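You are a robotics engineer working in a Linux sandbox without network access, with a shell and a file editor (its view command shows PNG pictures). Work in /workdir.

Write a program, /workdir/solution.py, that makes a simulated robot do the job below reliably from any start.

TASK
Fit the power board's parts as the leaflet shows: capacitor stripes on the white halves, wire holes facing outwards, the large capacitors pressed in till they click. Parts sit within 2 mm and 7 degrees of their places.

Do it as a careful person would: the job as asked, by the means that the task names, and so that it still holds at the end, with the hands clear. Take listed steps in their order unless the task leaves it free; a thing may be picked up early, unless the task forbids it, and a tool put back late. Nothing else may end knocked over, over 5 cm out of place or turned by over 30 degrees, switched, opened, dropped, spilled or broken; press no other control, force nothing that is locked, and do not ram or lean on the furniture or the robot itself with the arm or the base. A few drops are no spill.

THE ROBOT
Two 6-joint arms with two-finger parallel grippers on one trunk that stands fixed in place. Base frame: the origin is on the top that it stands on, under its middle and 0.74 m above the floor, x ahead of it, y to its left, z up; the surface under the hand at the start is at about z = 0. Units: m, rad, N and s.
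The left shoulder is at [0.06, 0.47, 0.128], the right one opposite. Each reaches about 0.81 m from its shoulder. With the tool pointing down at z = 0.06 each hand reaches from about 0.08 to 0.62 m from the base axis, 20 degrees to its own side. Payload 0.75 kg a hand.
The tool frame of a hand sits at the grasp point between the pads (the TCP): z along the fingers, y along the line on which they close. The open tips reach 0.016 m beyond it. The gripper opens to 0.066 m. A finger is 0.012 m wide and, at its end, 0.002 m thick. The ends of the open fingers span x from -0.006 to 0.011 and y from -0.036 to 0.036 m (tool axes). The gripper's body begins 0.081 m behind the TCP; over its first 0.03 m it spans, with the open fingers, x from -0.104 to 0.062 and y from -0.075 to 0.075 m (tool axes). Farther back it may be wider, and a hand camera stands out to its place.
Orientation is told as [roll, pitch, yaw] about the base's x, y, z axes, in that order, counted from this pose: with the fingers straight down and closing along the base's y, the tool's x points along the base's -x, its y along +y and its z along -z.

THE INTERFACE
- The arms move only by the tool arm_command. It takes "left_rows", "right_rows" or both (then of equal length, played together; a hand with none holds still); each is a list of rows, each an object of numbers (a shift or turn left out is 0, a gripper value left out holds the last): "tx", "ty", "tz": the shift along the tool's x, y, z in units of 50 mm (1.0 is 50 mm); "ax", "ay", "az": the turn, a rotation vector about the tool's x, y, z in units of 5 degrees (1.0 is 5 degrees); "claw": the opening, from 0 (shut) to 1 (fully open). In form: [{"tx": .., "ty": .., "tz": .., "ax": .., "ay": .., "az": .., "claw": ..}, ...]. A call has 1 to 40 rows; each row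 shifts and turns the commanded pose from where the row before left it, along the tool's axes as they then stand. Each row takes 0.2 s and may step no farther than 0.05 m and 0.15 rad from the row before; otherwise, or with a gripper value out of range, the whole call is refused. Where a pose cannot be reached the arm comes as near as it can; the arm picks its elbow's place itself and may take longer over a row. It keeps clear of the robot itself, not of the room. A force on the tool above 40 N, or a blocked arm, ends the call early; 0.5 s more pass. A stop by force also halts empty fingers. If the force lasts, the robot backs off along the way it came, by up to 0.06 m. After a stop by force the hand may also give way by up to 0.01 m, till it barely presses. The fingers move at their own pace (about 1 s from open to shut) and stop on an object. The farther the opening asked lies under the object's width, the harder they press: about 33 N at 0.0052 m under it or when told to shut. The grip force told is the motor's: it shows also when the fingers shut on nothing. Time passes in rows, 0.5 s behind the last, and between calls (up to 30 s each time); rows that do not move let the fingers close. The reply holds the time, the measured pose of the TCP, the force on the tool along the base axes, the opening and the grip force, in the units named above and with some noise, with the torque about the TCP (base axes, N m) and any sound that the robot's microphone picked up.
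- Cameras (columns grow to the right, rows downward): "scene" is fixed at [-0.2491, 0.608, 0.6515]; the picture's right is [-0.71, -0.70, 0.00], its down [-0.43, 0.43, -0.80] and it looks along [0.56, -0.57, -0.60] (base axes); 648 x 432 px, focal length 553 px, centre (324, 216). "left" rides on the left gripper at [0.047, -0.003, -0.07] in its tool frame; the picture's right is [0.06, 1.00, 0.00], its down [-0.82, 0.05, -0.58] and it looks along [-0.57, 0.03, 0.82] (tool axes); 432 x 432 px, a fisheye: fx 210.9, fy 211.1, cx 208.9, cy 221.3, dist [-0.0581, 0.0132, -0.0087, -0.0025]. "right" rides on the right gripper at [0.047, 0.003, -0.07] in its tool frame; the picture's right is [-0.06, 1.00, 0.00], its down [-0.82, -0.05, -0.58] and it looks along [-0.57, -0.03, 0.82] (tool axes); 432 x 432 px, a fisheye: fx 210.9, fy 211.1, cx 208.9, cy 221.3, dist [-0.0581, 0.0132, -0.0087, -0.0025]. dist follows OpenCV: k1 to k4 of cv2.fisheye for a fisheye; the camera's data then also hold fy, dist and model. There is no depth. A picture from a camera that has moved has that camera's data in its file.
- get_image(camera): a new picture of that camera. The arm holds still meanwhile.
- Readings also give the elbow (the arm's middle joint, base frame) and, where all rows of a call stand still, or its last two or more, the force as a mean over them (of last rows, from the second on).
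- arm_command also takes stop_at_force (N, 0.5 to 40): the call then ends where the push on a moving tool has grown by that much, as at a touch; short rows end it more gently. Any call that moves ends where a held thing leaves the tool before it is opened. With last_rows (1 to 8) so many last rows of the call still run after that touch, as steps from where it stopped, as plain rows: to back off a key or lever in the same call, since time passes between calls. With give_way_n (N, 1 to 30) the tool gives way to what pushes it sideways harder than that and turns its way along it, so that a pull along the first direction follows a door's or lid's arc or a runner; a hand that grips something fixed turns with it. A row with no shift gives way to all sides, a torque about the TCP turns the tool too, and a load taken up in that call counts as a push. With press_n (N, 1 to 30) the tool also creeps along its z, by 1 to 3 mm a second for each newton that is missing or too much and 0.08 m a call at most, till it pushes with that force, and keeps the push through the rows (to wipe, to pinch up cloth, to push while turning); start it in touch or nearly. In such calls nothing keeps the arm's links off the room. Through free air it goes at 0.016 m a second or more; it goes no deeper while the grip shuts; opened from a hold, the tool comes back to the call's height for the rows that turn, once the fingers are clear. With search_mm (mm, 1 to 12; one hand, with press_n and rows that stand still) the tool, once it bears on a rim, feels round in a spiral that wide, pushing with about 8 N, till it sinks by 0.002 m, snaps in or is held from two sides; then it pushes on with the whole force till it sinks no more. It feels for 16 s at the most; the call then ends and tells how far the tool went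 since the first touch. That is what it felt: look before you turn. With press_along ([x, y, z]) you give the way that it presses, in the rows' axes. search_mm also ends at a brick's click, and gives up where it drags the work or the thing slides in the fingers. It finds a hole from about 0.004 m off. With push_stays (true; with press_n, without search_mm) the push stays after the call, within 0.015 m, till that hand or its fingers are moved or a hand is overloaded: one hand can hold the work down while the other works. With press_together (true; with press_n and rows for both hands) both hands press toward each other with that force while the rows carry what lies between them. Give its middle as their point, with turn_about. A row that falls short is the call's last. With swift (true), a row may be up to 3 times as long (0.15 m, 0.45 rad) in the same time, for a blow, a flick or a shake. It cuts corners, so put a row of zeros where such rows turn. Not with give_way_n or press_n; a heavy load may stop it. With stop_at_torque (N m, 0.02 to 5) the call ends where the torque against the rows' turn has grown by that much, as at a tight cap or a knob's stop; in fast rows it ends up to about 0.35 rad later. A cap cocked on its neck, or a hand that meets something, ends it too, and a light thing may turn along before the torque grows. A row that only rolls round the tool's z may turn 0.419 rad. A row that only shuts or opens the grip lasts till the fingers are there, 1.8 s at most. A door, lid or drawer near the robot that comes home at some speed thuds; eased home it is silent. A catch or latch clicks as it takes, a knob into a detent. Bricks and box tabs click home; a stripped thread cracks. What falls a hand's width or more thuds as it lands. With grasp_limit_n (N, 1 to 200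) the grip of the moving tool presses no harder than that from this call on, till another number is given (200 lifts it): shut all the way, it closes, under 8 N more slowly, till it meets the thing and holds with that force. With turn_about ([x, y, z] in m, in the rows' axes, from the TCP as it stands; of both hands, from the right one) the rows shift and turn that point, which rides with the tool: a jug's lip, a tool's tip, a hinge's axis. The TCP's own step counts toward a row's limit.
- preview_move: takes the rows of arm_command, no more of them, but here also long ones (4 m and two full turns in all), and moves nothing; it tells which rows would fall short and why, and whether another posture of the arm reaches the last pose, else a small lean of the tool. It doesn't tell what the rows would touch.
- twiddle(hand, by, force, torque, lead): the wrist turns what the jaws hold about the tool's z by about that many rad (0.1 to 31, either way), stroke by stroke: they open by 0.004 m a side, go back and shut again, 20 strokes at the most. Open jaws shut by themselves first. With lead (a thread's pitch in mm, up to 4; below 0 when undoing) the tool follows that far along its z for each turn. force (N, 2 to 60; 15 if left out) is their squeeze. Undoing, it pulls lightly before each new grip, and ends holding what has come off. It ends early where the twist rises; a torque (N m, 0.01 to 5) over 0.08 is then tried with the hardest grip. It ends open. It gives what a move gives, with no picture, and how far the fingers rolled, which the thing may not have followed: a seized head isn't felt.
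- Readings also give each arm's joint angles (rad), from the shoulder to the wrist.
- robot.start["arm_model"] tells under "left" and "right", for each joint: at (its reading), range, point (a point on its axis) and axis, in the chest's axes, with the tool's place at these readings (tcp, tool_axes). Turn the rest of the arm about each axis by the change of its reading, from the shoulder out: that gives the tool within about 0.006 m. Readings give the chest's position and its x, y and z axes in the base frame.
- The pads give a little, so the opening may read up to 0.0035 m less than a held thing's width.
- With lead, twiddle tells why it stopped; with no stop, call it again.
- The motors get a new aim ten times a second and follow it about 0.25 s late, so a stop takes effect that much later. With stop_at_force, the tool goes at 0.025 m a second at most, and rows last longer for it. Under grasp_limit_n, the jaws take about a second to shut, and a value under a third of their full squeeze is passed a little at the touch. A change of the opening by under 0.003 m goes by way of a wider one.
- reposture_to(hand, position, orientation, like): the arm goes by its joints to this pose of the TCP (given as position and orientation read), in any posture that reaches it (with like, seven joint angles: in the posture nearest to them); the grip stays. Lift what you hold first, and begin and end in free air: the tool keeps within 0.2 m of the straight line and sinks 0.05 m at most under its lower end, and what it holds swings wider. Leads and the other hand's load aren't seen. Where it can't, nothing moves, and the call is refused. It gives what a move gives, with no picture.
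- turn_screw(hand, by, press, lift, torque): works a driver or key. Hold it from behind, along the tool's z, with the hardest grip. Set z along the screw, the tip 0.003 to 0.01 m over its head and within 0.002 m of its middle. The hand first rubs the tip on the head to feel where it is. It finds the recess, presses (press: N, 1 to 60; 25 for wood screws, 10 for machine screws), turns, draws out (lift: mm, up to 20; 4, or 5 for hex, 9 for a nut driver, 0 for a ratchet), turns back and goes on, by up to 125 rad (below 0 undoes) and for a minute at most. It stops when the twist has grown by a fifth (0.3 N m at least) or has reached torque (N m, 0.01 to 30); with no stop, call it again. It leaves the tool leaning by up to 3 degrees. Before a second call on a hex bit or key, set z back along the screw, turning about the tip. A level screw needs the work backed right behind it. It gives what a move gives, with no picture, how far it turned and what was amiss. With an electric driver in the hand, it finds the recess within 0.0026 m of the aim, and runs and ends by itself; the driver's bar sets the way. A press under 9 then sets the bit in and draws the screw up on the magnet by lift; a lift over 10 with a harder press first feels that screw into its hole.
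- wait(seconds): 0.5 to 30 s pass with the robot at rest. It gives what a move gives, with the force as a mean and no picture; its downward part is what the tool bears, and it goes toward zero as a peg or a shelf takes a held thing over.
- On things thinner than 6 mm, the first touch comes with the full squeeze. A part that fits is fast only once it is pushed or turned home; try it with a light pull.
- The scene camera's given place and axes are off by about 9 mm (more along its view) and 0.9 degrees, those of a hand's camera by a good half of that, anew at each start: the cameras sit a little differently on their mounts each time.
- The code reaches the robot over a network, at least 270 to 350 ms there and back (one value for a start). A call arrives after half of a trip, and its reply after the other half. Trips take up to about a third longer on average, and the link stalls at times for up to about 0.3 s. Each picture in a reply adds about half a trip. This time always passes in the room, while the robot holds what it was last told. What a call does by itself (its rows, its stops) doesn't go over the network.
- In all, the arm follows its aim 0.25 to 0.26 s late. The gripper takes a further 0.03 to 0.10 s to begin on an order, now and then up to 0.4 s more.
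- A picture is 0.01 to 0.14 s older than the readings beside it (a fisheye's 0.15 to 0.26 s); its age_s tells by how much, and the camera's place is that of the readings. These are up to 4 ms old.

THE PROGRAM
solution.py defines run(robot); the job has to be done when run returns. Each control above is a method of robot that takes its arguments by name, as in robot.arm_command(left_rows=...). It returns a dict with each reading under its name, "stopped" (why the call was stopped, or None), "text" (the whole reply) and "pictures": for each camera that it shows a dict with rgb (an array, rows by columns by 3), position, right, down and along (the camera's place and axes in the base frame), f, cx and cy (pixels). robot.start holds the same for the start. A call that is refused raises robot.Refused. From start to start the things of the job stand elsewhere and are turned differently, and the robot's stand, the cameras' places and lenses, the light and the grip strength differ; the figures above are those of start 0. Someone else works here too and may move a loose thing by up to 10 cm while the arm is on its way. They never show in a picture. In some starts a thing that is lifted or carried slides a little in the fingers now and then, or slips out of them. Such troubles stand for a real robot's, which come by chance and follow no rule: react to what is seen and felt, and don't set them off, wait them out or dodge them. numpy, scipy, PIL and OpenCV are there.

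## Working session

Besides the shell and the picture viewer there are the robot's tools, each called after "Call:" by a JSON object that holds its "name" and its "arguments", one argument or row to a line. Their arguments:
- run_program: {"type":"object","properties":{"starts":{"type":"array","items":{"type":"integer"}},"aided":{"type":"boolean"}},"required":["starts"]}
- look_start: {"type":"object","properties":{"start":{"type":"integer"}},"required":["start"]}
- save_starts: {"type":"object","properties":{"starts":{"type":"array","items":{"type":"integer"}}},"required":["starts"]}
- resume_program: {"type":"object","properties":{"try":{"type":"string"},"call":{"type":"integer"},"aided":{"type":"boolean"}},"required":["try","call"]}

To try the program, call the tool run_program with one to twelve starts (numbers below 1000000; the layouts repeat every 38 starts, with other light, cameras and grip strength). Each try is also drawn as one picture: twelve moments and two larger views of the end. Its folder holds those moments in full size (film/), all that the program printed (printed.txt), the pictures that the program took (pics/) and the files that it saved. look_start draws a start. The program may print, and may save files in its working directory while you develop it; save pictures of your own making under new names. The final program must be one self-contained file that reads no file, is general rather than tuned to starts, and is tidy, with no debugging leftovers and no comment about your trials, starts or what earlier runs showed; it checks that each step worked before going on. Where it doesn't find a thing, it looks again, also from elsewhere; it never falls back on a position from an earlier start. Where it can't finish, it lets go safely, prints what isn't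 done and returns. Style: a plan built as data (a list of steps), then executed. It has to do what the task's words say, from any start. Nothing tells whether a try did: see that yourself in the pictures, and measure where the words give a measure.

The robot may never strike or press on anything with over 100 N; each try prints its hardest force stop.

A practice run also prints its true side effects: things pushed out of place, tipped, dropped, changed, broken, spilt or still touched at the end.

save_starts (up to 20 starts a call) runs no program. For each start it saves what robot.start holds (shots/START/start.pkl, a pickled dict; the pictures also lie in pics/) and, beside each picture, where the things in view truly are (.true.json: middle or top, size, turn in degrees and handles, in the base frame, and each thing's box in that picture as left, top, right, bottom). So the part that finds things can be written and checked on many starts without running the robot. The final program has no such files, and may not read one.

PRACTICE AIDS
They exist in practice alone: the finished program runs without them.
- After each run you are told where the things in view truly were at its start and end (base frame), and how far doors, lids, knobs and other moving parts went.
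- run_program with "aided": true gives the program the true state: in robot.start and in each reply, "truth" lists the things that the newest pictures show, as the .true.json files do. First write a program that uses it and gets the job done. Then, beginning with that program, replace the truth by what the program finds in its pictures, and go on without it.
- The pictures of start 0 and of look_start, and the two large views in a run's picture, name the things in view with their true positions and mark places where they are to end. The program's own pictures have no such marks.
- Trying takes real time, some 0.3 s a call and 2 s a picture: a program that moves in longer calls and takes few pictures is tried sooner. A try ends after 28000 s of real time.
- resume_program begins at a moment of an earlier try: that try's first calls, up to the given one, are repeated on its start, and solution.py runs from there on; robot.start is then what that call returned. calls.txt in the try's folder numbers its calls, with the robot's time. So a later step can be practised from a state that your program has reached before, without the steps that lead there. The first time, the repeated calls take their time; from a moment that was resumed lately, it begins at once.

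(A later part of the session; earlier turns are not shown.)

```bash
cd /workdir; cat src/45_models.py src/47_fit.py
```

```text
# ---------------------------------------------------------------- what the parts look like

PIN_LENGTH = 6.0
AXES = np.eye(3)
ROUND = np.array([rz(a) for a in np.arange(24) * 15 * DEG])
CUBE = np.array([R for R in (AXES[list(order)] * signs for order in itertools.permutations(range(3))
                             for signs in itertools.product((1, -1), repeat=3)) if np.linalg.det(R) > 0])
FOLD, CONTOUR, MARK, PIN = range(4)

# Each colour beside the table's grey: mean and scatter of log brightness, log red/green and
# log blue/green, and how much it tells when it is found.
COLOURS = {
    "yellow": ((0.0, 0.14, -0.8), (0.6, 0.12, 0.35), 1.0),
    "sky": ((-0.25, -0.42, 0.22), (0.55, 0.22, 0.12), 1.0),
    "blue": ((-0.45, -0.35, 0.42), (0.55, 0.24, 0.2), 1.0),
    "purple": ((-0.45, 0.38, 0.68), (0.55, 0.25, 0.35), 1.0),
    "copper": ((-0.9, 0.58, -0.55), (0.65, 0.28, 0.33), 1.0),
    "black": ((-1.6, 0.04, 0.0), (0.72, 0.2, 0.14), 0.7),
    "cream": ((0.3, 0.035, -0.075), (0.6, 0.07, 0.06), 0.3),
    "label": ((0.4, 0.02, -0.01), (0.35, 0.1, 0.1), 0.3),
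    "pale": ((0.1, 0.02, -0.02), (0.45, 0.12, 0.12), 0.4),
    "silver": ((-0.1, 0.0, 0.0), (0.5, 0.1, 0.1), 0.4),
    "bright": ((0.55, 0.03, -0.06), (0.26, 0.08, 0.08), 0.0),
    "pink": ((0.15, 0.23, 0.0), (0.5, 0.075, 0.07), 0.0),
    "steel blue": ((0.05, -0.14, 0.12), (0.5, 0.055, 0.06), 0.0),
    "socket": ((-0.4, -0.03, 0.02), (1.1, 0.17, 0.11), 1.0),
}


def spread_over(low, high, spacing):
    """The middles of about equal pieces of a span."""
    count = max(1, round((high - low) / spacing))
    return low + (np.arange(count) + 0.5) * (high - low) / count


class Model:
    """A thing's edges and coloured surfaces, put together in mm from boxes, drums, marks and pins."""

    def __init__(self, spacing=3.0):
        self.spacing = spacing
        self.boxes, self.drums, self.lines, self.spots = [], [], [], []

    def line(self, points, directions, lengths, normals, sort):
        """Adds edge points between faces with these two normals."""
        rows = np.zeros((len(points), 14))
        rows[:, :3], rows[:, 3:6], rows[:, 6:9], rows[:, 9:12] = points, directions, *normals
        rows[:, 12], rows[:, 13] = lengths, sort
        self.lines.append(rows)

    def edge(self, start, end, normals, sort=MARK):
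        start, end = np.array(start, float), np.array(end, float)
        length = np.linalg.norm(end - start)
        shares = spread_over(0, length, self.spacing / (1 + (sort == PIN))) / length
        self.line(start + shares[:, None] * (end - start), unit(end - start), length / len(shares), normals, sort)

    def circle(self, radius, z, facing, x=0.0, rim=False):
        angles = spread_over(0, 2 * np.pi, min(self.spacing / radius, 0.8))
        out = np.c_[np.cos(angles), np.sin(angles), 0 * angles]
        normals = facing * UP, out if rim else facing * UP
        self.line(out * radius + (x, 0, z), np.cross(UP, out), 2 * np.pi * radius / len(out), normals, FOLD if rim else MARK)

    def surface(self, points, normals, area, colour):
        self.spots += [[*p, *n, area / len(points), colour] for p, n in zip(*np.broadcast_arrays(points, normals))]

    def paint(self, covered, colour):
        for spot in self.spots:
            if covered(np.array(spot[:3]), np.array(spot[3:6])):
                spot[7] = colour

    def box(self, x, y, z, colour):
        spans = np.array([x, y, z], float)
        self.boxes.append(spans)
        for a, b, c in ((0, 1, 2), (1, 2, 0), (2, 0, 1)):
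            for i, j in itertools.product((0, 1), repeat=2):
                corner = AXES[a] * spans[a, i] + AXES[b] * spans[b, j]
                self.edge(*(corner + AXES[c] * end for end in spans[c]), (AXES[a] * (2 * i - 1), AXES[b] * (2 * j - 1)), FOLD)
            grid = [AXES[b] * u + AXES[c] * v for u in spread_over(*spans[b], self.spacing)
                    for v in spread_over(*spans[c], self.spacing)]
            for i in (0, 1):
                area = np.ptp(spans[b]) * np.ptp(spans[c])
                self.surface(np.array(grid) + AXES[a] * spans[a, i], AXES[a] * (2 * i - 1), area, colour)
        return self

    def drum(self, radius, z, colour):
        self.drums.append((radius, *z))
        out = ROUND[:, :, 0]
        for height in spread_over(*z, self.spacing):
            self.surface(out * radius + UP * height, out, 2 * np.pi * radius * np.ptp(z) / len(spread_over(*z, self.spacing)), colour)
        for height, facing in zip(z, (-1, 1)):
            self.circle(radius, height, facing, rim=True)
            self.surface(UP[None] * height, UP * facing, np.pi * 1.5 ** 2, colour)
            for r in spread_over(1.5, radius, self.spacing):
                self.surface(out[::1 if r > 5 else 3] * r + UP * height, UP * facing, 2 * np.pi * r * self.spacing, colour)
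        return self

    def patch(self, x, y, z, facing, colour):
        """A rectangular mark on a face: one of the three spans is a single number."""
        spans = np.array([np.broadcast_to(span, 2) for span in (x, y, z)], float)
        a = np.argmin(np.ptp(spans, axis=1))
        b, c, normal = (a + 1) % 3, (a + 2) % 3, AXES[a] * facing
        corners = [AXES[a] * spans[a, 0] + AXES[b] * spans[b, i] + AXES[c] * spans[c, j]
                   for i, j in ((0, 0), (1, 0), (1, 1), (0, 1))]
        for start, end in zip(corners, corners[1:] + corners[:1]):
            self.edge(start, end, (normal, normal))
        self.paint(lambda p, n: n @ normal > 0.9 and np.all((p > spans[:, 0] - 0.6) & (p < spans[:, 1] + 0.6)), None)
        grid = [AXES[a] * spans[a, 0] + AXES[b] * u + AXES[c] * v
                for u in spread_over(*spans[b], self.spacing) for v in spread_over(*spans[c], self.spacing)]
        self.surface(np.array(grid), normal, np.ptp(spans[b]) * np.ptp(spans[c]), colour)
        return self

    def dot(self, radius, z, colour, x=0.0):
        """A round mark on a top face."""
        self.circle(radius, z, 1, x)
        self.paint(lambda p, n: n[2] > 0.9 and np.linalg.norm(p - (x, 0, z)) < radius + 0.4, colour)
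        return self

    def stripe(self, radii, z, degrees, colour):
        """A stripe up a drum's +x side and over its shoulder."""
        for out in (rz(sign * degrees * DEG)[:, 0] for sign in (-1, 1)):
            self.edge(*(out * radii[1] + UP * height for height in z), (out, out))
            self.edge(*(out * radius + UP * z[1] for radius in radii), (UP, UP))
        self.paint(lambda p, n: p[2] > z[0] and p[0] > np.cos(degrees * DEG) * np.hypot(p[0], p[1]), colour)
        return self

    def pins(self, places):
        for x, y in places:
            self.edge((x, y, -0.5), (x, y, 0.5 - PIN_LENGTH), (0 * UP, 0 * UP), PIN)
        return self

    @cached_property
    def edges(self):
        """Points, directions, the two faces' normals, lengths and sorts, without buried points."""
        rows = np.vstack(self.lines)
        rows = rows[~self.covered(rows[:, :3] + 0.6 * (rows[:, 6:9] + rows[:, 9:12]), 0 * UP)].astype(np.float32)
        return rows[:, :3], rows[:, 3:6], rows[:, 6:9], rows[:, 9:12], rows[:, 12], rows[:, 13].astype(int)

    @cached_property
    def faces(self):
        """The surfaces' points, normals, areas and colour numbers, without buried points."""
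        rows = np.array([spot[:7] + [list(COLOURS).index(spot[7])] for spot in self.spots if spot[7]], np.float32)
        rows = rows[~self.covered(rows[:, :3] + 0.6 * rows[:, 3:6], 0 * UP)]
        return rows[:, :3], rows[:, 3:6], rows[:, 6], rows[:, 7].astype(int)

    def covered(self, points, ways):
        """Whether the ways that start at these points pass through the thing."""
        ways = np.where(abs(ways) < 1e-6, np.float32(1e-6), ways)
        hit = False
        for spans in self.boxes:
            near, far = ((spans[:, i].astype(np.float32) + inset - points) / ways for i, inset in ((0, 0.3), (1, -0.3)))
            low, high = np.minimum(near, far), np.maximum(near, far)
            enter = np.maximum(np.maximum(low[..., 0], low[..., 1]), np.maximum(low[..., 2], 0))
            hit = hit | (enter < np.minimum(np.minimum(high[..., 0], high[..., 1]), np.minimum(high[..., 2], 1)))
        (x, y, z), (u, v, w) = np.moveaxis(points, -1, 0), np.moveaxis(ways, -1, 0)
        for radius, bottom, top in self.drums:
            speed = u * u + v * v
            nearest = -(x * u + y * v) / speed
            half = np.sqrt(np.maximum(nearest ** 2 - (x * x + y * y - (radius - 0.3) ** 2) / speed, 0))
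            near, far = (bottom + 0.3 - z) / w, (top - 0.3 - z) / w
            enter = np.maximum(np.maximum(nearest - half, np.minimum(near, far)), 0)
            hit = hit | (enter < np.minimum(np.minimum(nearest + half, np.maximum(near, far)), 1))
        return hit

    def outline(self, eyes):
        """The edges as seen from these eyes (mm): points, directions, lengths, sorts, and which are in sight."""
        points, directions, first, second, lengths, sorts = self.edges
        grazing = np.linalg.norm(eyes, axis=1)[:, None] * np.where(sorts == MARK, 0.22, 0.06)
        first, second = (eyes @ n.T > (points * n).sum(1) + grazing for n in (first, second))
        points, directions, lengths = [np.broadcast_to(points, (len(eyes), *points.shape))], [directions], [lengths]
        facing, sorts = [first | second | (sorts == PIN)], [sorts + (first != second)]
        for radius, bottom, top in self.drums:
            heights = spread_over(bottom, top, self.spacing)
            half = np.arccos(np.minimum(radius / np.maximum(np.hypot(eyes[:, 0], eyes[:, 1]), 1e-6), 1))
            angles = np.repeat(np.arctan2(eyes[:, 1], eyes[:, 0])[:, None] + half[:, None] * [-1, 1], len(heights), 1)
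            ring = np.broadcast_arrays(radius * np.cos(angles), radius * np.sin(angles), np.tile(heights, 2))
            points.append(np.stack(ring, -1).astype(np.float32))
            directions.append(np.tile(UP, (2 * len(heights), 1)))
            lengths.append(np.full(2 * len(heights), (top - bottom) / len(heights)))
            facing.append(np.broadcast_to(half[:, None] > 0, angles.shape))
            sorts.append(np.full(angles.shape, CONTOUR))
        points = np.concatenate(points, 1)
        seen = np.concatenate(facing, 1) & ~self.covered(points, eyes[:, None] - points)
        return points, np.concatenate(directions), np.concatenate(lengths), np.concatenate(sorts, 1), seen


def capacitor(radius, height, colour):
    model = Model().drum(radius, (0, height), colour).stripe((0.72 * radius, radius), (3.5, height), 29, "pale")
    return model.dot(0.72 * radius, height, "silver")


def terminal():
    model = Model(2.5).box((-11.4, 11.4), (-5.8, 5.8), (0, 16.8), "sky")
    for x in (-7.62, 0, 7.62):
        model.dot(2.5, 16.8, None, x).patch((x - 2.1, x + 2.1), -5.8, (3.3, 9.7), -1, "socket")
    return model


def heat_sink():
    model = Model(4).box((-17, 17), (-1.6, 1.6), (0, 37.6), "black").box((-8, 8), (-6.3, -1.6), (2.4, 22.4), "black")
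    for x in (-16.8, -13.5, -10.2, 10.2, 13.5, 16.8):
        model.box((x - 0.6, x + 0.6), (-6.3, 6.3), (0, 37.6), "black")
    return model.patch((-2.2, 2.2), -6.3, (14.3, 18.7), -1, "silver")


def transformer():
    model = Model(4).box((-20.1, 20.1), (-17.1, 17.1), (0, 21.8), "blue").box((-13.4, 13.4), (-15, 15), (21.8, 27.9), "blue")
    return model.patch((-10.9, 10.9), (-12.4, 12.4), 27.9, 1, "label").patch((-19.3, -15), (-13.4, 13.4), 21.8, 1, "yellow")


MODELS = {
    "film capacitor": Model().box((-13, 13), (-5.3, 5.3), (0, 18.9), "yellow"),
    "buzzer": Model(2.5).drum(8.8, (0, 13.7), "black").dot(1.5, 13.7, "silver"),
    "screw terminal": terminal(),
    "choke": Model().drum(9.9, (0, 3), "black").drum(9.2, (3, 19), "copper").drum(9.9, (19, 21.9), "black"),
    "small capacitor": capacitor(7.9, 24.7, "purple"),
    "power relay": Model().box((-6.4, 6.4), (-14.5, 14.5), (0, 24.8), "cream").patch((-5.1, 5.1), (9, 12.6), 24.8, 1, "black"),
    "transformer": transformer(),
    "heat sink": heat_sink(),
    "large capacitor": capacitor(12.3, 39.7, "black"),
}


# ---------------------------------------------------------------- fitting models to pictures

DIRECTIONS = 8
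TELLING = np.array([telling for _, _, telling in COLOURS.values()])


def tints(rgb, grey):
    """Log brightness, log red/green and log blue/green beside the table's grey."""
    red, green, blue = np.moveaxis(np.log((rgb + np.float32(10)) / (grey + 10).astype(np.float32)), -1, 0)
    return np.stack([(red + green + blue) / 3, red - green, blue - green], -1)


def likeness(tint, colour, lenience=1):
    """How well each pixel matches a colour, from 0 to 1."""
    mean, scatter = np.array(COLOURS[colour][:2], np.float32)
    away = (((tint - mean) / (scatter * lenience)) ** 2).sum(-1)
    return 1 / (1 + away * away * away / 20)


def turns(vectors):
    """The rotation matrices of many rotation vectors."""
    angle = np.maximum(np.linalg.norm(vectors, axis=-1), 1e-9)[:, None, None]
    K = np.cross(AXES, vectors[:, None]) / angle
    return AXES + np.sin(angle) * K + (1 - np.cos(angle)) * K @ K


def slopes(image):
    return cv2.Scharr(image, -1, 1, 0) / 32, cv2.Scharr(image, -1, 0, 1) / 32


def crests(strength, across, level, least, allowed=True):
    """Where a strength peaks across its line: x, y, the normal, and a weight from 0 to 1."""
    least = np.maximum(least * level, 2.2 * np.percentile(strength, 30))
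    y, x = np.nonzero((strength > least) & allowed)
    normal = np.c_[np.cos(across[y, x]), np.sin(across[y, x])]
    places, peak = np.c_[x, y], strength[y, x]
    before, after = sample(strength, places - normal), sample(strength, places + normal)
    places = places + normal * ((before - after) / np.minimum(before - 2 * peak + after, -1e-9) / 2)[:, None]
    return np.c_[places, normal, peak ** 2 / (peak ** 2 + (1.5 * least[y, x]) ** 2)][(peak >= before) & (peak > after)]


def edges_and_lines(rgb):
    """A picture's edge points and the points of its thin lines, as crests tells them."""
    level = cv2.GaussianBlur(rgb.mean(-1), (0, 0), 2) + 30
    gx, gy = slopes(cv2.GaussianBlur(rgb, (0, 0), 0.9))
    xx, xy, yy = ((a * b).mean(-1) for a, b in ((gx, gx), (gx, gy), (gy, gy)))
    edges = crests(np.sqrt((xx + yy + np.hypot(xx - yy, 2 * xy)) / 2), np.arctan2(2 * xy, xx - yy) / 2, level, 0.01)
    gx, gy = slopes(cv2.GaussianBlur(rgb.mean(-1), (0, 0), 1.1))
    (xx, xy), (_, yy) = slopes(gx), slopes(gy)
    bend = (abs(xx + yy) + np.hypot(xx - yy, 2 * xy)) / 2
    across = np.arctan2(2 * xy, xx - yy) / 2 + np.pi / 2 * (xx + yy < 0)
    return edges, crests(bend, across, level, 0.003, np.hypot(gx, gy) < 1.3 * bend)


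class Glimpse:
    """The piece of a picture around one place, redrawn without the lens' bend, with its features and colours.

    All is told in one frame: that of the room, or that of a tool. The picture may have slid
    by about `slide`. If it is `swayed`, its camera shares an unknown shift with other glimpses.
    Colours need `lenience` where the hand shades them or the board tints them.
    """

    def __init__(self, view, centre, radius, slide, frame=np.eye(4), swayed=False, blockers=Solids(), lenience=1):
        camera = inverse(frame) @ view.pose
        self.eye, self.sway, self.slide = camera[:3, 3], swayed * frame[:3, :3].T, slide
        self.distance = np.linalg.norm(centre - self.eye)
        along = (centre - self.eye) / self.distance
        right = unit(np.cross(camera[:3, 1], along))
        self.axes = np.stack([right, np.cross(along, right), along], 1)
        self.focal = 1.25 * view.focal[0]
        self.half = int(min(self.focal * radius / self.distance, 170))
        grid = np.arange(-self.half, self.half + 1) / self.focal
        rays = unit(np.stack(np.broadcast_arrays(grid, grid[:, None], 1.0), -1)) @ self.axes.T
        uv = view.pixels(self.eye + rays, camera).astype(np.float32)
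        self.rgb = cv2.remap(view.rgb.astype(np.float32), uv, None, cv2.INTER_CUBIC).clip(0, 255)
        tint = tints(cv2.GaussianBlur(self.rgb, (0, 0), 0.8), view.grey)
        self.matches = np.stack([likeness(tint, colour, lenience) * (1 + telling) - 1
                                 for colour, telling in zip(COLOURS, TELLING.tolist())])
        coarse = rays[::3, ::3]
        blockers = (view.blockers + blockers).at(inverse(frame))
        depth = blockers.in_cone(self.eye, along, 1.5 * self.half / self.focal).first_hit(self.eye, coarse.reshape(-1, 3))
        depth = np.minimum(depth.reshape(coarse.shape[:2]), 9) * view.shows(uv[::3, ::3])
        depth[[0, -1]] = depth[:, [0, -1]] = 0
        self.depth = cv2.erode(depth, np.ones((2, 2)), anchor=(0, 0)) / MM
        edges, lines = edges_and_lines(self.rgb)
        self.features = np.vstack([[[1e4, 1e4, 1, 0, 0]], edges, lines]).astype(np.float32)
        self.nearest = np.stack(self._lookups(edges, 1) + self._lookups(lines, 1 + len(edges)))

    def _lookups(self, features, first):
        """For each direction and pixel, the number of the nearest feature that runs about that way."""
        size, maps = 2 * self.half + 1, []
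        x, y = np.rint(features[:, :2]).clip(0, size - 1).astype(int).T
        for angle in np.arange(DIRECTIONS) * np.pi / DIRECTIONS:
            chosen = np.nonzero(abs(features[:, 2:4] @ [np.cos(angle), np.sin(angle)]) > np.cos(27 * DEG))[0]
            numbers = np.zeros((size, size), np.int32)
            numbers[y[chosen], x[chosen]] = chosen + first
            labels = cv2.distanceTransformWithLabels((numbers == 0).astype(np.uint8), cv2.DIST_L2, 3,
                                                     labelType=cv2.DIST_LABEL_PIXEL)[1]
            maps.append(np.r_[0, numbers[numbers > 0]].astype(np.int32)[labels])
        return maps

    def closeness(self, reach):
        """For each direction and pixel, how near and strong a feature is, from 0 to 1."""
        x, y, _, _, weight = self.features.T
        steps = np.arange(2 * self.half + 1, dtype=np.float32)
        squared = (x[self.nearest] - steps) ** 2 + (y[self.nearest] - steps[:, None]) ** 2
        return weight[self.nearest] / (1 + squared / reach ** 2) ** 2

    def project(self, X):
        """The pixels of points in the view's axes (mm), and whether nothing blocks them."""
        uv = X[..., :2] * (self.focal / np.maximum(X[..., 2:], 1)) + self.half
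        cells = uv.clip(0, 2 * self.half).astype(int) // 3
        return uv, self.depth[cells[..., 1], cells[..., 0]] > np.sqrt((X * X).sum(-1)) - 1.5

    def edge_points(self, model, R, eyes):
        """The edge points in sight, for the model's turns into this view and the eye's places in the model's
        frame: the guess's number, the place, the pixel, the normal, the lookup, the length and the sort."""
        points, directions, lengths, sorts, seen = model.outline(eyes)
        X = (points - eyes[:, None]) @ R.transpose(0, 2, 1)
        uv, free = self.project(X)
        h, n = np.nonzero(seen & free)
        X, T, sorts = X[h, n], (directions.astype(np.float32) @ R.transpose(0, 2, 1))[h, n], sorts[h, n]
        run = T[:, :2] - X[:, :2] / X[:, 2:] * T[:, 2:]
        short = np.hypot(run[:, 0], run[:, 1]) + 1e-6
        normal = np.c_[-run[:, 1], run[:, 0]] / short[:, None]
        sector = np.rint(np.arctan2(normal[:, 1], normal[:, 0]) * DIRECTIONS / np.pi).astype(int) % DIRECTIONS
        return h, X, uv[h, n], normal, sector + DIRECTIONS * (sorts == PIN), lengths[n] * short * self.focal / X[:, 2], sorts

    def pair(self, uv, normal, lookup):
        """Pairs edge points with features: the miss across the edge, the whole distance, and a weight."""
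        x, y = np.rint(uv).astype(int).T
        feature = self.features[self.nearest[lookup, y, x]]
        way = feature[:, :2] - uv
        miss = (way * normal).sum(1)
        distance = np.maximum(abs(miss), np.hypot(way[:, 0], way[:, 1]) - 0.8)
        return miss, distance, feature[:, 4] * (normal * feature[:, 2:4]).sum(1) ** 8

    def surface_points(self, model, R, eyes):
        """The surface points in sight: the guess's number, the pixel, the colour and the area."""
        points, normals, areas, colours = model.faces
        facing = eyes @ normals.T - (points * normals).sum(1)
        h, n = np.nonzero(facing > 0)
        ways = eyes[h] - points[n]
        X = -np.einsum("pij,pj->pi", R[h], ways)
        uv, free = self.project(X)
        free &= ~model.covered(points[n], ways)
        h, n = h[free], n[free]
        return h, uv[free], colours[n], areas[n] * facing[h, n] * self.focal ** 2 / X[free, 2] ** 3


class Fits:
    """Many guesses at one part's pose, which are drawn towards the edges in some glimpses.

    A guess has these unknowns: a turn and a shift, the cameras' common sway, and each picture's slide.
    """

    AREA_WORTH = 0.12
    PULL = np.array([0.5, 1.0, 1.0, 1.5])
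    WORTH = np.array([0.8, 1.0, 1.5, 3.0])
    EXPECTED = np.array([0.25, 0.4, 0.35, 0.15])

    def __init__(self, kind, glimpses, R, centre, doubt, sway=3 * MM):
        """Doubt tells how far the turns about and the shifts along the frame's axes may be off."""
        self.kind, self.glimpses, self.R = kind, glimpses, np.array(R, float).reshape(-1, 3, 3)
        count = len(self.R)
        others = np.r_[[sway] * 3, np.repeat([glimpse.slide for glimpse in glimpses], 2)]
        self.firmness = np.c_[np.broadcast_to(doubt, (count, 6)), np.tile(others, (count, 1))] ** -2.0
        self.centre, self.strayed = np.broadcast_to(centre, (count, 3)).copy(), np.zeros_like(self.firmness)
        self.bonus, self.score, self.share = np.zeros((3, count))

    def keep(self, index):
        for name in ("R", "centre", "firmness", "strayed", "bonus", "score", "share"):
            setattr(self, name, getattr(self, name)[index])
        return self

    def vary(self, changes):
        """Replaces each guess by copies of it that are turned in their own axes."""
        count = len(self.R)
        self.keep(np.repeat(np.arange(count), len(changes)))
        self.R = self.R @ np.tile(changes, (count, 1, 1))
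        return self

    def shake(self, copies, angle, distance):
        """Replaces each guess by itself and by copies that are a little off, as far as the doubts allow."""
        count = len(self.R)
        self.keep(np.repeat(np.arange(count), copies))
        spread = np.minimum(np.repeat([angle, distance], 3), self.firmness[:, :6] ** -0.5)
        steps = np.random.default_rng(0).normal(size=spread.shape) * spread * (np.arange(count * copies) % copies > 0)[:, None]
        self.strayed[:, 9:] *= ~steps.any(1)[:, None]
        return self._move(np.c_[steps, 0 * self.strayed[:, 6:]])

    def _move(self, steps):
        self.R, self.centre, self.strayed = turns(steps[:, :3]) @ self.R, self.centre + steps[:, 3:6], self.strayed + steps
        return self

    def pose(self, i=0):
        return pose(self.R[i], self.centre[i] - self.R[i] @ self.kind.middle)

    def stance(self, number):
        """The guesses as one glimpse sees them: model, turns and the eye's places in the model's frame (mm)."""
        glimpse, slid = self.glimpses[number], self.strayed[:, 9 + 2 * number:11 + 2 * number]
        way = glimpse.eye + self.strayed[:, 6:9] @ glimpse.sway.T - slid @ glimpse.axes[:, :2].T - self.centre
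        eyes = (np.einsum("hij,hi->hj", self.R, way) + self.kind.middle) / MM
        return self.kind.model, (glimpse.axes.T @ self.R).astype(np.float32), eyes.astype(np.float32)

    def scan(self, shifts, count):
        """Moves each guess by the one of these shifts that suits it best, and keeps that many guesses."""
        guesses = len(self.R)
        score = self.bonus[:, None] - ((self.strayed[:, None, 3:6] + shifts) ** 2 * self.firmness[:, None, 3:6]).sum(-1)
        for number, glimpse in enumerate(self.glimpses):
            slid = np.rint(shifts @ glimpse.axes[:, :2] * glimpse.focal / glimpse.distance).astype(int)
            rim = abs(slid).max() + 1
            maps = np.concatenate([glimpse.closeness(4.0 * 0.14 / glimpse.distance), glimpse.matches])
            maps = np.pad(maps, ((0, 0), (rim, rim), (rim, rim)))
            steps = np.array([1, maps.shape[2]])
            h, _, uv, _, lookup, length, sort = glimpse.edge_points(*self.stance(number))
            g, spots, colour, area = glimpse.surface_points(*self.stance(number))
            score -= np.bincount(h, length * (self.WORTH * self.EXPECTED)[sort], guesses)[:, None]
            places = (np.rint(np.vstack([uv, spots])).astype(int) + rim) @ steps + np.r_[lookup, colour + 2 * DIRECTIONS] * maps[0].size
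            worth = np.r_[length * self.WORTH[sort], area * self.AREA_WORTH].astype(np.float32)
            table = csr_array((worth, (np.r_[h, g], places)), (guesses, maps.size))
            score += np.stack([table @ np.roll(maps.ravel(), -step) for step in slid @ steps], 1)
        steps = np.zeros_like(self.strayed)
        steps[:, 3:6] = shifts[score.argmax(1)]
        return self._move(steps).keep(np.argsort(-score.max(1))[:count])

    def draw(self, *reaches):
        """One step for each reach: the distance in pixels up to which a feature pulls."""
        count, size = self.strayed.shape
        damping = np.diag(np.r_[[0.25] * 3, [0.006] * (size - 3)] ** -2.0)
        for reach in reaches:
            A, b = self.firmness[:, :, None] * np.eye(size), -self.firmness * self.strayed
            for number, glimpse in enumerate(self.glimpses):
                model, R, eyes = self.stance(number)
                h, X, uv, normal, lookup, length, sort = glimpse.edge_points(model, R, eyes)
                miss, distance, weight = glimpse.pair(uv, normal, lookup)
                slope = np.c_[normal, -(normal * X[:, :2]).sum(1) / X[:, 2]] * (glimpse.focal / X[:, 2:] / MM)
                lever = X * MM - np.einsum("hij,hj->hi", R, self.kind.middle - eyes * MM)[h]
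                push, twist = slope @ glimpse.axes.T, np.cross(lever, slope) @ glimpse.axes.T
                weight = weight * length * self.PULL[sort] / (1 + (distance / reach) ** 2) ** 2
                rows = np.zeros((count, np.bincount(h, minlength=1).max() + 1, 12))
                rows[h, np.arange(len(h)) - np.searchsorted(h, h)] = (
                    np.c_[twist, push, -push @ glimpse.sway, slope[:, :2], miss] * (np.sqrt(weight / 6) / max(reach / 2, 0.6))[:, None])
                product, used = rows.transpose(0, 2, 1) @ rows, np.r_[:9, 9 + 2 * number:11 + 2 * number]
                A[:, used[:, None], used] += product[:, :11, :11]
                b[:, used] += product[:, :11, 11]
            self._move(np.linalg.solve(A + damping, b[..., None])[..., 0])
        return self

    def rank(self, reach, count):
        """Scores the guesses and keeps that many of the best, leaving out those that are alike."""
        score, most = self.bonus - (self.firmness * self.strayed ** 2).sum(1), 1e-6
        for number, glimpse in enumerate(self.glimpses):
            h, _, uv, normal, lookup, length, sort = glimpse.edge_points(*self.stance(number))
            _, distance, weight = glimpse.pair(uv, normal, lookup)
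            found, length = weight * np.exp(-(distance / reach) ** 2), length * self.WORTH[sort]
            score = score + np.bincount(h, length * (found - self.EXPECTED[sort]), len(score))
            most = most + np.bincount(h, length * (1 - self.EXPECTED[sort]), len(score))
            h, uv, colour, area = glimpse.surface_points(*self.stance(number))
            x, y = np.rint(uv).astype(int).T
            score = score + self.AREA_WORTH * np.bincount(h, area * glimpse.matches[colour, y, x], len(score))
            most = most + self.AREA_WORTH * np.bincount(h, area * TELLING[colour], len(score))
        self.score, self.share, kept = score, score / most, []
        for i in np.argsort(-score):
            turned, away = np.einsum("hij,ij->h", self.R[kept], self.R[i]), abs(self.centre[kept] - self.centre[i])
            if not ((turned > 2.98) & (away.max(1, initial=0) < 0.002)).any():
                kept.append(i)
            if len(kept) == count:
                break
        return self.keep(kept)
```

```bash
cd /workdir; cat src/50_survey.py src/60_cell.py src/62_bench.py
```

```text
# ---------------------------------------------------------------- finding things on the table

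BLOCK_TOP = 0.012
HALF_TURNS = np.array([AXES, rz(np.pi), rx(np.pi), ry(np.pi)])
SPINS = np.array([flip @ spin for flip in HALF_TURNS[::2] for spin in ROUND])
FLAT = np.array([spin @ R for R in (AXES, rx(np.pi), *(r(a * DEG) for r in (rx, ry) for a in (90, -90))) for spin in ROUND])
ASLANT = np.array([heading @ ry(tilt * DEG) @ spin
                   for spin in ROUND[:12:2] for tilt in (20, 45, 70, 90) for heading in ROUND[::2]])
HOLDER = (box((-120, 120), (-72, 72), (-22, 0.5)) + box((-120, -98), (-72, 72), (0, 6)) + box((98, 120), (-72, 72), (0, 6)))
STAND = prism(rectangle((0, 195), (-211, 211), 0), rectangle((128, 195), (-211, 211), 267))

# The colours by which the parts stand out from the table.
SIGNS = {
    ("yellow",): ["film capacitor"],
    ("sky",): ["screw terminal"],
    ("blue",): ["transformer"],
    ("purple",): ["small capacitor"],
    ("bright",): ["power relay"],
    ("black", "copper"): ["buzzer", "choke", "heat sink", "large capacitor"],
}


def alike(name):
    """The kinds that have the same colour as this one."""
    return next(names for names in SIGNS.values() if name in names)


def disc(radius, step, axes=(0, 1)):
    """Shifts that fill a disc in the plane of two axes."""
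    steps = np.arange(-round(radius / step), round(radius / step) + 1) * step
    return np.array([(a, b) for a in steps for b in steps if np.hypot(a, b) < radius + step / 2]) @ AXES[list(axes)]


def fit_resting(kind, glimpses, centre, floors):
    """The likeliest pose of a part that lies, stands or leans near a point."""
    R = FLAT[np.r_[0, 24, 96:120]] if kind.round else FLAT
    upright = R[R[:, 2, 2] > 0.9]
    sunk = [floor for floor in floors if floor > 0]
    heights = [floor + kind.lowest(R) for floor in floors] + [np.full(len(upright), floor + kind.middle[2]) for floor in sunk]
    R, heights = np.vstack([R] * len(floors) + [upright] * len(sunk)), np.concatenate(heights)
    flat = Fits(kind, glimpses, R, centre * [1, 1, 0] + heights[:, None] * UP, [0.02, 0.02, 0.5, 0.01, 0.01, 0.0007])
    flat.bonus = -40.0 * (R[:, 2, 2] < -0.9)
    flat.scan(disc(0.012, 0.002), 30).draw(3, 2).scan(disc(0.0045, 0.0015), 20).draw(2, 1.5).rank(1.5, 6)
    if kind.round:
        flat.vary(ROUND).draw(3, 2).rank(1.5, 10)
    flat.shake(4, 0.08, 0.0015).draw(2, 1.5, 1.2, 1).rank(1, 8)
    if flat.share[0] < -0.1:
        return flat
    R = ASLANT[:36] if kind.round else ASLANT
    aslant = Fits(kind, glimpses, R, centre * [1, 1, 0] + (min(floors) + kind.lowest(R))[:, None] * UP, [0.5] * 3 + [0.01, 0.01, 0.004])
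    aslant.scan(disc(0.012, 0.002), 30).draw(5, 3, 2).scan(disc(0.0045, 0.0015), 20).draw(3, 2).rank(1.8, 3)
    aslant.vary(SPINS if kind.round else CUBE)
    aslant.bonus = -40.0 * (aslant.R[:, 2, 2] < -0.3)
    aslant.draw(3, 2).rank(1.5, 6).shake(5, 0.08, 0.002).draw(2.5, 1.5, 1.2, 1).rank(1, 8)
    return aslant if aslant.score[0] > 1.12 * abs(flat.score[0]) + 5 else flat


def fit_held(kind, glimpses, guess):
    """The likeliest pose of a part between the pads, in the tool's frame. It may have slid, or be the other way round."""
    swings = np.array([ry(angle * DEG) @ guess[:3, :3] for angle in (0, -12, 12, -25, 25, -45, 45, 90)])
    fits = Fits(kind, glimpses, swings, moved(guess, kind.middle) * [1, 0, 1], [0.1, 0.2, 0.1, 0.005, 0.0007, 0.005])
    fits.vary(HALF_TURNS[::2] if kind.round else HALF_TURNS).shake(2, 0, 0)
    fits.strayed[:, 6:9] = np.random.default_rng(0).normal(size=(len(fits.R), 3)) * 0.002
    fits.scan(disc(0.008, 0.002, (0, 2)), 24).draw(6, 4, 3, 2).rank(1.8, 3)
    fits.vary(SPINS if kind.round else HALF_TURNS).draw(3, 2).rank(1.5, 4)
    return fits.shake(4, 0.06, 0.001).draw(2, 1.5, 1.2, 1, 0.8).rank(1, 4)


class Mosaic:
    """The table from above, put together from pictures on a level plane."""

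    STEP = 0.0025
    XS, YS = np.arange(-0.08, 0.7, STEP), np.arange(-0.68, 0.58, STEP)

    def __init__(self, views, height):
        self.points = np.stack(np.broadcast_arrays(self.XS[:, None], self.YS, height), -1)
        colours, weights = np.zeros(self.points.shape), np.zeros(self.points.shape[:2])
        for view in views:
            near = np.linalg.norm(self.points - view.pose[:3, 3], axis=-1) < 0.42
            points = self.points[near]
            weight = view.worth(points)
            colours[near] += weight[:, None] * sample(view.rgb.astype(np.float32), view.pixels(points)) / view.grey
            weights[near] += weight
        self.seen = weights > 0.1
        colours = np.where(self.seen[..., None], colours / np.maximum(weights, 0.1)[..., None], 1)
        self.tint = tints(140 * colours, np.full(3, 140.0)).astype(np.float32)

    def blocks(self, colour):
        """The pose and half sizes (mm) of each big rectangle of a colour."""
        mask = cv2.morphologyEx((likeness(self.tint, colour) > 0.5).astype(np.uint8), cv2.MORPH_OPEN, np.ones((5, 5)))
        mask = cv2.morphologyEx(mask, cv2.MORPH_CLOSE, np.ones((3, 3)))
        for outline in cv2.findContours(mask, cv2.RETR_EXTERNAL, cv2.CHAIN_APPROX_SIMPLE)[0]:
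            if cv2.contourArea(outline) * self.STEP ** 2 > 0.006:
                (x, y), sizes, angle = cv2.minAreaRect(np.ascontiguousarray(outline[..., ::-1]))
                middle = (self.XS[0] + x * self.STEP, self.YS[0] + y * self.STEP, 0)
                yield pose(rz(angle * DEG), middle), np.array(sizes) * self.STEP / MM / 2 + 1

    def stands(self):
        """The poses of the leaflets' stands, found by the edges of their pale feet."""
        light = cv2.GaussianBlur(self.tint[..., 0], (0, 0), 1)
        pale = cv2.dilate(light * (abs(self.tint[..., 1]) < 0.12), np.ones((7, 7))) > 0.12
        dy, dx = (np.clip(g, -0.05, 0.05) * cv2.erode(self.seen.astype(np.float32), np.ones((5, 5))) * pale for g in slopes(light))
        yaws, scores = np.arange(-6, 6.1, 0.5) * DEG, []
        for yaw in yaws:
            front, sides = np.zeros((2, 181, 181), np.float32)
            corners = np.array([(0.12, -0.21, 0), (0, -0.21, 0), (0, 0.21, 0), (0.12, 0.21, 0)]) @ rz(yaw).T
            ends = np.rint(corners[:, 1::-1] / self.STEP + 90).astype(int).tolist()
            for kernel, i, value in ((sides, 0, 1), (front, 1, 1), (sides, 2, -1)):
                cv2.line(kernel, ends[i], ends[i + 1], value)
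            scores.append(sum(cv2.filter2D(g, -1, k, borderType=cv2.BORDER_CONSTANT) for g, k in ((dx, front), (dy, sides))))
        scores = np.array(scores) * ((self.XS > 0.42) & (self.XS < 0.62))[:, None]
        while scores.max() > 2:
            k, i, j = np.unravel_index(scores.argmax(), scores.shape)
            yield pose(rz(yaws[k]), (self.XS[i], self.YS[j], 0))
            scores[..., abs(self.YS - self.YS[j]) < 0.48] = 0

    def sign(self, colours):
        """How much each place looks like one of these colours. All that isn't pink amid pink counts as black."""
        signs = [likeness(self.tint, colour) for colour in colours]
        if "black" in colours:
            pink = cv2.GaussianBlur(likeness(self.tint, "pink"), (0, 0), 0.7)
            signs.append(cv2.morphologyEx(pink, cv2.MORPH_BLACKHAT, np.ones((15, 15))))
        return cv2.morphologyEx(np.max(signs, 0), cv2.MORPH_TOPHAT, np.ones((27, 27)))


def find_fixtures(views):
    """The parts' blocks, and the solid things on which no part of this job lies."""
    mosaic = Mosaic(views, BLOCK_TOP)
    blocks = together(box((-a, a), (-b, b), (0, 12)).at(M) for M, (a, b) in mosaic.blocks("pink"))
    foreign = together(STAND.at(M) for M in Mosaic(views, 0.003).stands())
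    for M, (a, b) in mosaic.blocks("steel blue"):
        foreign += (box((-a, a), (-b, b), (0, 12)) + box((12 - a, a - 12), (12 - b, b - 12), (0, 42))).at(M)
    return blocks, foreign


def best_views(views, point, count):
    """Good pictures of a point that look from different sides."""
    worth = np.array([view.worth(point[None])[0] for view in views])
    sights = unit(np.array([point - view.pose[:3, 3] for view in views]))
    chosen = []
    while len(chosen) < count and worth.max() > 0.5:
        chosen.append(views[worth.argmax()])
        worth = worth * np.minimum(np.arccos(np.minimum(sights @ sights[worth.argmax()], 1)) / 0.5, 1) ** 2
    return chosen


def identify(views, point, names, floors, blockers=Solids()):
    """The part near a point: the likeliest of these kinds, with the odds of each."""
    glimpses = [Glimpse(view, point, 0.046, MM, blockers=blockers, lenience=1 + (floors == [BOARD_TOP])) for view in views]
    options = [fit_resting(KINDS[name], glimpses, point, floors) for name in names]
    best = max(options, key=lambda fits: fits.score[0] * abs(fits.share[0]))
    part = Part(best.kind, best.pose())
    part.odds = {fits.kind.name: fits.share[0] * (1 if fits is best else 0.7) for fits in options}
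    return part


def find_parts(views, names, floors_at):
    """All that may be a part of these kinds. floors_at tells the heights on which one may lie at a point."""
    mosaics, options, found = [Mosaic(views, height) for height in (0.013, 0.027)], [], []
    for colours, kinds in SIGNS.items():
        sign = cv2.GaussianBlur(np.max([mosaic.sign(colours) for mosaic in mosaics], 0), (0, 0), 2)
        peaks = (sign == cv2.dilate(sign, np.ones((11, 11)))) & (sign > 0.4)
        kinds = [name for name in kinds if name in names]
        for point in filter(floors_at, mosaics[0].points[peaks]):
            chosen = best_views(views, point, 3)
            if kinds and chosen:
                options.append(identify(chosen, point, kinds, floors_at(point)))
    for part in sorted(options, key=lambda part: -part.certainty * np.sqrt(part.kind.radius)):
        if part.certainty > 0.05 and floors_at(part.centre) and part.solids().gap(together(p.solids() for p in found)) > -0.004:
            found.append(part)
    return found


# ---------------------------------------------------------------- the two arms in the room

def leaning(tilt, azimuth):
    """The turn that tips the upright by tilt towards an azimuth."""
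    return rz(azimuth) @ ry(tilt) @ rz(-azimuth)


SIGHT = ry(-10 * DEG) @ UP
LOOKS = [(tilt, leaning(tilt * DEG, azimuth * DEG) @ pointing(yaw * DEG))
         for tilt in (0, 15, 30, 45) for azimuth in range(0, 360 if tilt else 1, 45) for yaw in range(0, 360, 45)]
UNSEEN = (prism(rectangle((430, 800), (-800, 300), 0), rectangle((625, 800), (-800, 300), 270))
          + box((-100, 900), (-500, 600), (0, 55)))


class Cell:
    """Both arms, and what is known of the things around them."""

    def __init__(self, robot):
        self.robot = robot
        self.arms = [Arm(side, robot) for side in SIDE]
        self.fixtures, self.screens = UNSEEN, Solids()
        self.parts = []

    def other(self, arm):
        return self.arms[1 - self.arms.index(arm)]

    def held(self, *arms):
        """The part that one of these arms holds, or None."""
        return next((part for part in self.parts if part.holder in arms), None)

    def solids(self, holder=None, without=None):
        """The parts that an arm holds, or else those that no arm holds."""
        return together(part.solids() for part in self.parts if part.holder is holder and part is not without)

    def scenery(self, without=None):
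        return TABLE + POST + self.fixtures + self.solids(None, without)

    def carried(self, arm, opening=0.0):
        return hand(max(opening, arm.opening)) + self.solids(arm)

    def body(self, arm):
        return together(arm.bodies(arm.at, self.carried(arm))) + arm.base

    def look(self, arm):
        """A picture from an arm's camera, with the robot and the fixtures known to block its sight."""
        view, other = arm.look(), self.other(arm)
        view.block((fingers(arm.opening) + PALM[[0, 2, 3]]).at(arm.here()) + arm.bodies(arm.at, Solids())[1])
        view.block(together(other.bodies(other.at, hand(other.opening))) + arm.base + other.base + POST + self.screens)
        return view

    def go(self, arm, goal, opening=None, rest=0):
        """Takes an arm to a posture if there is a clear way, and tells whether there was."""
        obstacles = self.scenery() + self.body(self.other(arm))
        cramped = opening and clearance(arm, arm.at, self.carried(arm, opening), obstacles) < 0.003
        early = None if cramped else opening
        way = find_way(arm, goal, self.carried(arm, early or 0.0), obstacles)
        if way:
            arm.follow(way, early, rest)
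            if arm.aim_guessed:
                arm.take_aim(arm.aim)
            if cramped:
                arm.grip(opening)
        return bool(way)

    def travel(self, arm, goal, opening=None, rest=0):
        """Takes an arm to a posture by a clear way. The other one makes room, unless it holds a part."""
        if goal is None:
            raise Trouble(f"the {arm.side} arm does not reach far enough")
        other = self.other(arm)
        stays = self.held(other) or self.is_parked(other)
        room = clearance(arm, goal, self.carried(arm, opening or 0.0), self.body(other))
        if (stays or room > 0.05) and self.go(arm, goal, opening, rest):
            return
        self.park(arm if stays else other)
        if not self.go(arm, goal, opening, rest):
            raise Trouble(f"no clear way for the {arm.side} arm")

    @staticmethod
    def parking(arm):
        return arm.joints(pose(pointing(), (0.27, 0.37 * SIDE[arm.side], 0.2)))

    def is_parked(self, arm):
        return effort(arm.at, self.parking(arm)) < 0.2

    def park(self, arm):
        for mover in (arm, self.other(arm), arm):
            if not self.is_parked(arm) and not self.is_parked(mover):
                self.go(mover, self.parking(mover))
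        if not self.is_parked(arm):
            raise Trouble(f"no clear way back for the {arm.side} arm")

    def viewpoints(self, arm, target, distance, shun=()):
        """Free postures that show a point to an arm's camera from above, but unlike the shunned views."""
        options, before = [], [unit(target - view.pose[:3, 3]) for view in shun]
        for tilt, R in LOOKS:
            sight = R @ SIGHT
            q = arm.reach(pose(R, target - sight * distance - R @ arm.mount[:3, 3]))
            if q is not None:
                alike = sum(max(0.0, 45 - np.arccos(min(sight @ d, 1.0)) / DEG) for d in before)
                options.append((effort(arm.at, q) + 3 * np.arccos(-sight[2]) ** 2 + 0.02 * tilt + 0.15 * alike, q))
        scenery, carried = self.scenery(), self.carried(arm, FULL_OPENING)
        for _, q in sorted(options, key=lambda option: option[0]):
            if clearance(arm, q, carried, scenery) > 0.012:
                yield q

    def look_at(self, arm, target, distance, shun=()):
        """A picture of a point from about that far, taken with the fingers wide open, or None."""
        for farther in (1, 1.3):
            for q in self.viewpoints(arm, np.array(target), distance * farther, shun):
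                self.travel(arm, q, FULL_OPENING, rest=2)
                return self.look(arm)
        return None

    def nearest_arm(self, point):
        return min(self.arms, key=lambda arm: np.linalg.norm(arm.shoulder - point))


# ---------------------------------------------------------------- looking round

# Yaw, pitch and roll (degrees), distance and aim beside the board's middle (m), for the right arm.
CALIBRATION_POSES = [(150, 20, 0, 0.09, 0, -0.04), (110, -10, 15, 0.11, 0, 0.02), (70, 25, -20, 0.1, -0.02, -0.04),
                     (30, -15, 20, 0.09, 0.02, 0), (0, 10, 0, 0.13, 0, -0.03), (20, 30, 10, 0.08, 0, -0.05),
                     (-80, 0, 35, 0.1, 0, -0.03)]
# Points that spread over each arm's half of the table, for the left arm.
SURVEY_POINTS = [(0.34, 0.08), (0.48, 0.08), (0.48, 0.24), (0.48, 0.4), (0.34, 0.42), (0.34, 0.24),
                 (0.2, 0.36), (0.2, 0.22), (0.06, 0.24), (0.12, 0.08)]
WORK_AREA = box((-50, 680), (-440, 565), (-10, 100))
SURE = 0.25


def speck(point):
    return box((0, 1), (0, 1), (7, 8)).at(shift(*point[:2]))


class Bench(Cell):
    """Finds the board, the fixtures and the parts."""

    def __init__(self, robot):
        super().__init__(robot)
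        self.calibration, self.pattern, self.board_in_doubt = None, None, False
        self.blocks, self.foreign = Solids(), Solids()

    @property
    def board(self):
        return self.calibration.board

    def move_board(self, board):
        """Notes a new pose of the board, with its holder and the parts in it."""
        for part in self.parts:
            if part.fitted:
                part.pose = board @ inverse(self.board) @ part.pose
        self.calibration.board = board
        self.fixtures = self.screens = HOLDER.at(board) + self.blocks + self.foreign

    def track_board(self, view):
        """Makes sure from a hand's picture that the board is where it was, and follows small shifts."""
        held = self.solids(view.arm).at(view.arm.here())
        board, agreed = self.pattern.refine(view, self.board, self.solids() + held)
        if agreed < 0.52:
            self.board_in_doubt = True
            raise Trouble("the board does not show where it was")
        self.move_board(board)

    def find_board(self):
        """Looks for the board anew, from above and from changing sides."""
        arm, views = next(arm for arm in self.arms[::-1] if not self.held(arm)), []
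        for _ in range(4):
            before = self.board
            view = self.look_at(arm, before[:3, 3], 0.21, views)
            if view:
                views.append(view)
                board, agreed = self.pattern.search(view, before, self.solids())
                if agreed > 0.4:
                    self.move_board(board)
                    if agreed > 0.52 and apart(before, board)[0] < 0.01:
                        self.board_in_doubt = False
                        return
        raise Trouble("the board was not found again")

    def board_aims(self):
        """Points at which to look for the board, the likeliest first."""
        if self.calibration:
            return [self.board[:3, 3]] * 4
        guesses = board_guesses(View(self.robot.get_image(camera="scene")["pictures"]["scene"]))
        return [M[:3, 3] for M in guesses[:1]] + [(x, y, BOARD_TOP) for x in (0.25, 0.36) for y in (0, 0.12, -0.12)]

    def sight_board(self, arm):
        """Takes pictures till one shows the board's holes."""
        aims, shun = self.board_aims(), []
        for _ in range(10):
            view = self.look_at(arm, aims[0], 0.19, shun) if aims else None
            guesses = board_guesses(view) if view else []
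            for guess in guesses:
                calibration = self.calibration or Calibration(self.arms, guess)
                if calibration.add(view, 0.06 if self.calibration else 0.02):
                    self.calibration = calibration
                    return
            aims, shun = [M[:3, 3] for M in guesses[:1]] + aims[1:], shun[-1:] + [view] * bool(view)
        raise Trouble(f"the {arm.side} camera did not find the board")

    def calibration_postures(self, arm):
        """Postures that show the board from many sides. The tool leans where the board is far."""
        for yaw, pitch, roll, distance, dx, dy in CALIBRATION_POSES:
            for lean in (0, 8, 16, 24):
                R = rx(arm.sign * lean * DEG) @ pointing(arm.sign * yaw * DEG, pitch * DEG, arm.sign * roll * DEG)
                point = self.board[:3, 3] + (dx, arm.sign * dy, 0) - R @ ry(-27 * DEG) @ UP * distance
                q = arm.reach(pose(R, np.maximum(point, (-1, -1, 0.085))))
                if q is not None and clearance(arm, q, self.carried(arm), self.scenery()) > -0.006:
                    yield q
                    break

    def calibrate(self):
        """Learns the board's pose and the arms' errors from views of the board."""
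        for arm in self.arms:
            self.park(arm)
        for arm in self.arms:
            self.sight_board(arm)
            count = 1
            for q in self.calibration_postures(arm):
                self.travel(arm, q, rest=3)
                count += self.calibration.add(self.look(arm), 0.03 if count < 2 else 0.014)
            self.park(arm)
            if count < 3:
                raise Trouble(f"the {arm.side} camera saw too little of the board")
        self.pattern = BoardPattern(self.calibration.views(), self.board)

    def floors_at(self, point):
        """The heights on which a part may lie at a point: none where it can't be one of this job's."""
        here = speck(point)
        mounts = column(62, (0, 90)) + together(
            (column(122, (-128, 0)) + box((-250, 0), (-118, 118), (-128, 0))).at(shift(*arm.shoulder)) for arm in self.arms)
        if WORK_AREA.gap(here) > 0 or (self.foreign + mounts).gap(here) < -0.002:
            return []
        rooms = {BLOCK_TOP: self.blocks.gap(here), BOARD_TOP: HOLDER.at(self.board).gap(here)}
        beneath = [height for height, room in rooms.items() if room < 0.012]
        reach = abs(moved(inverse(self.board), point)[:2]) - (0.1, 0.05)
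        return beneath if reach.max() < 0 else [0.0] + beneath

    def pictures_of(self, points, distance):
        views = [self.look_at(self.nearest_arm((x, y, 0)), (x, y, 0), distance) for x, y in points]
        return [view for view in views if view]

    def survey(self):
        """Looks over the whole table for the fixtures and the loose parts."""
        views = []
        for arm in self.arms:
            views += self.pictures_of([(x, y * SIDE[arm.side]) for x, y in SURVEY_POINTS], 0.24)
            self.park(arm)
        if not self.blocks.corners.size:
            self.blocks, self.foreign = find_fixtures(views)
            self.move_board(self.board)
            for view in views:
                view.block(self.screens)
        holder = HOLDER.at(self.board)
        self.renew(views, list(KINDS), lambda point: holder.gap(speck(point)) > -0.002)

    def search(self, name, point):
        """Looks round a point for the parts that look like one kind."""
        steps = np.array([(0, 0), (0.08, 0), (0, 0.08), (-0.08, 0), (0, -0.08)])
        views = self.pictures_of(np.clip(point[:2] + steps, (0.05, -0.4), (0.55, 0.5)), 0.2)
        self.renew(views, alike(name), lambda other: np.linalg.norm((other - point)[:2]) < 0.18)

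    def renew(self, views, names, covered):
        """Replaces the loose parts of these kinds in a region by those that the pictures show."""
        self.parts = [part for part in self.parts if not (part.loose and part.kind.name in names and covered(part.centre))]
        known, holder = self.solids(), HOLDER.at(self.board)
        for part in find_parts(views, names, lambda point: covered(point) and known.gap(speck(point)) > 0 and self.floors_at(point)):
            on_board = holder.gap(speck(part.centre)) < -0.002
            if part.solids().gap(known) > -0.004 and (part.certainty > SURE or not on_board):
                self.parts.append(part)

    def examine(self, part):
        """Takes a close look at what may be a part, and notes what is there instead of it."""
        self.parts.remove(part)
        neighbours, point = self.solids(), part.centre
        self.parts.append(part)
        views = []
        for _ in range(2):
            views += filter(None, [self.look_at(self.nearest_arm(point), point, 0.14, views)])
        self.parts.remove(part)
        if views:
            found = identify(views, point, alike(part.kind.name), self.floors_at(point) or [0.0], neighbours)
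            if found.certainty > SURE:
                found.odds = {found.kind.name: found.certainty}
                self.parts.append(found)
                return found
        return None

    def locate(self, name, wanted):
        """A loose part of a kind of which so many are left: one on the board, else the leftmost. It looks ever wider."""
        def precedence(part):
            return self.floors_at(part.centre) == [BOARD_TOP], part.centre[1]

        lost = []
        for widen in (lambda: [self.search(name, point) for point in lost], self.survey, None):
            while hopes := sorted((part for part in self.parts if part.loose and part.odds.get(name, 0) > 0.05),
                                  key=lambda part: -part.odds[name]):
                part = max([part for part in hopes[:wanted] if part.odds[name] > SURE] or hopes[:1], key=precedence)
                found = self.examine(part)
                if found and found.kind.name == name:
                    return found
                if not found and part.certainty > SURE:
                    lost.append(part.centre)
            if widen:
                widen()
        raise Trouble(f"no {name} was found")
```

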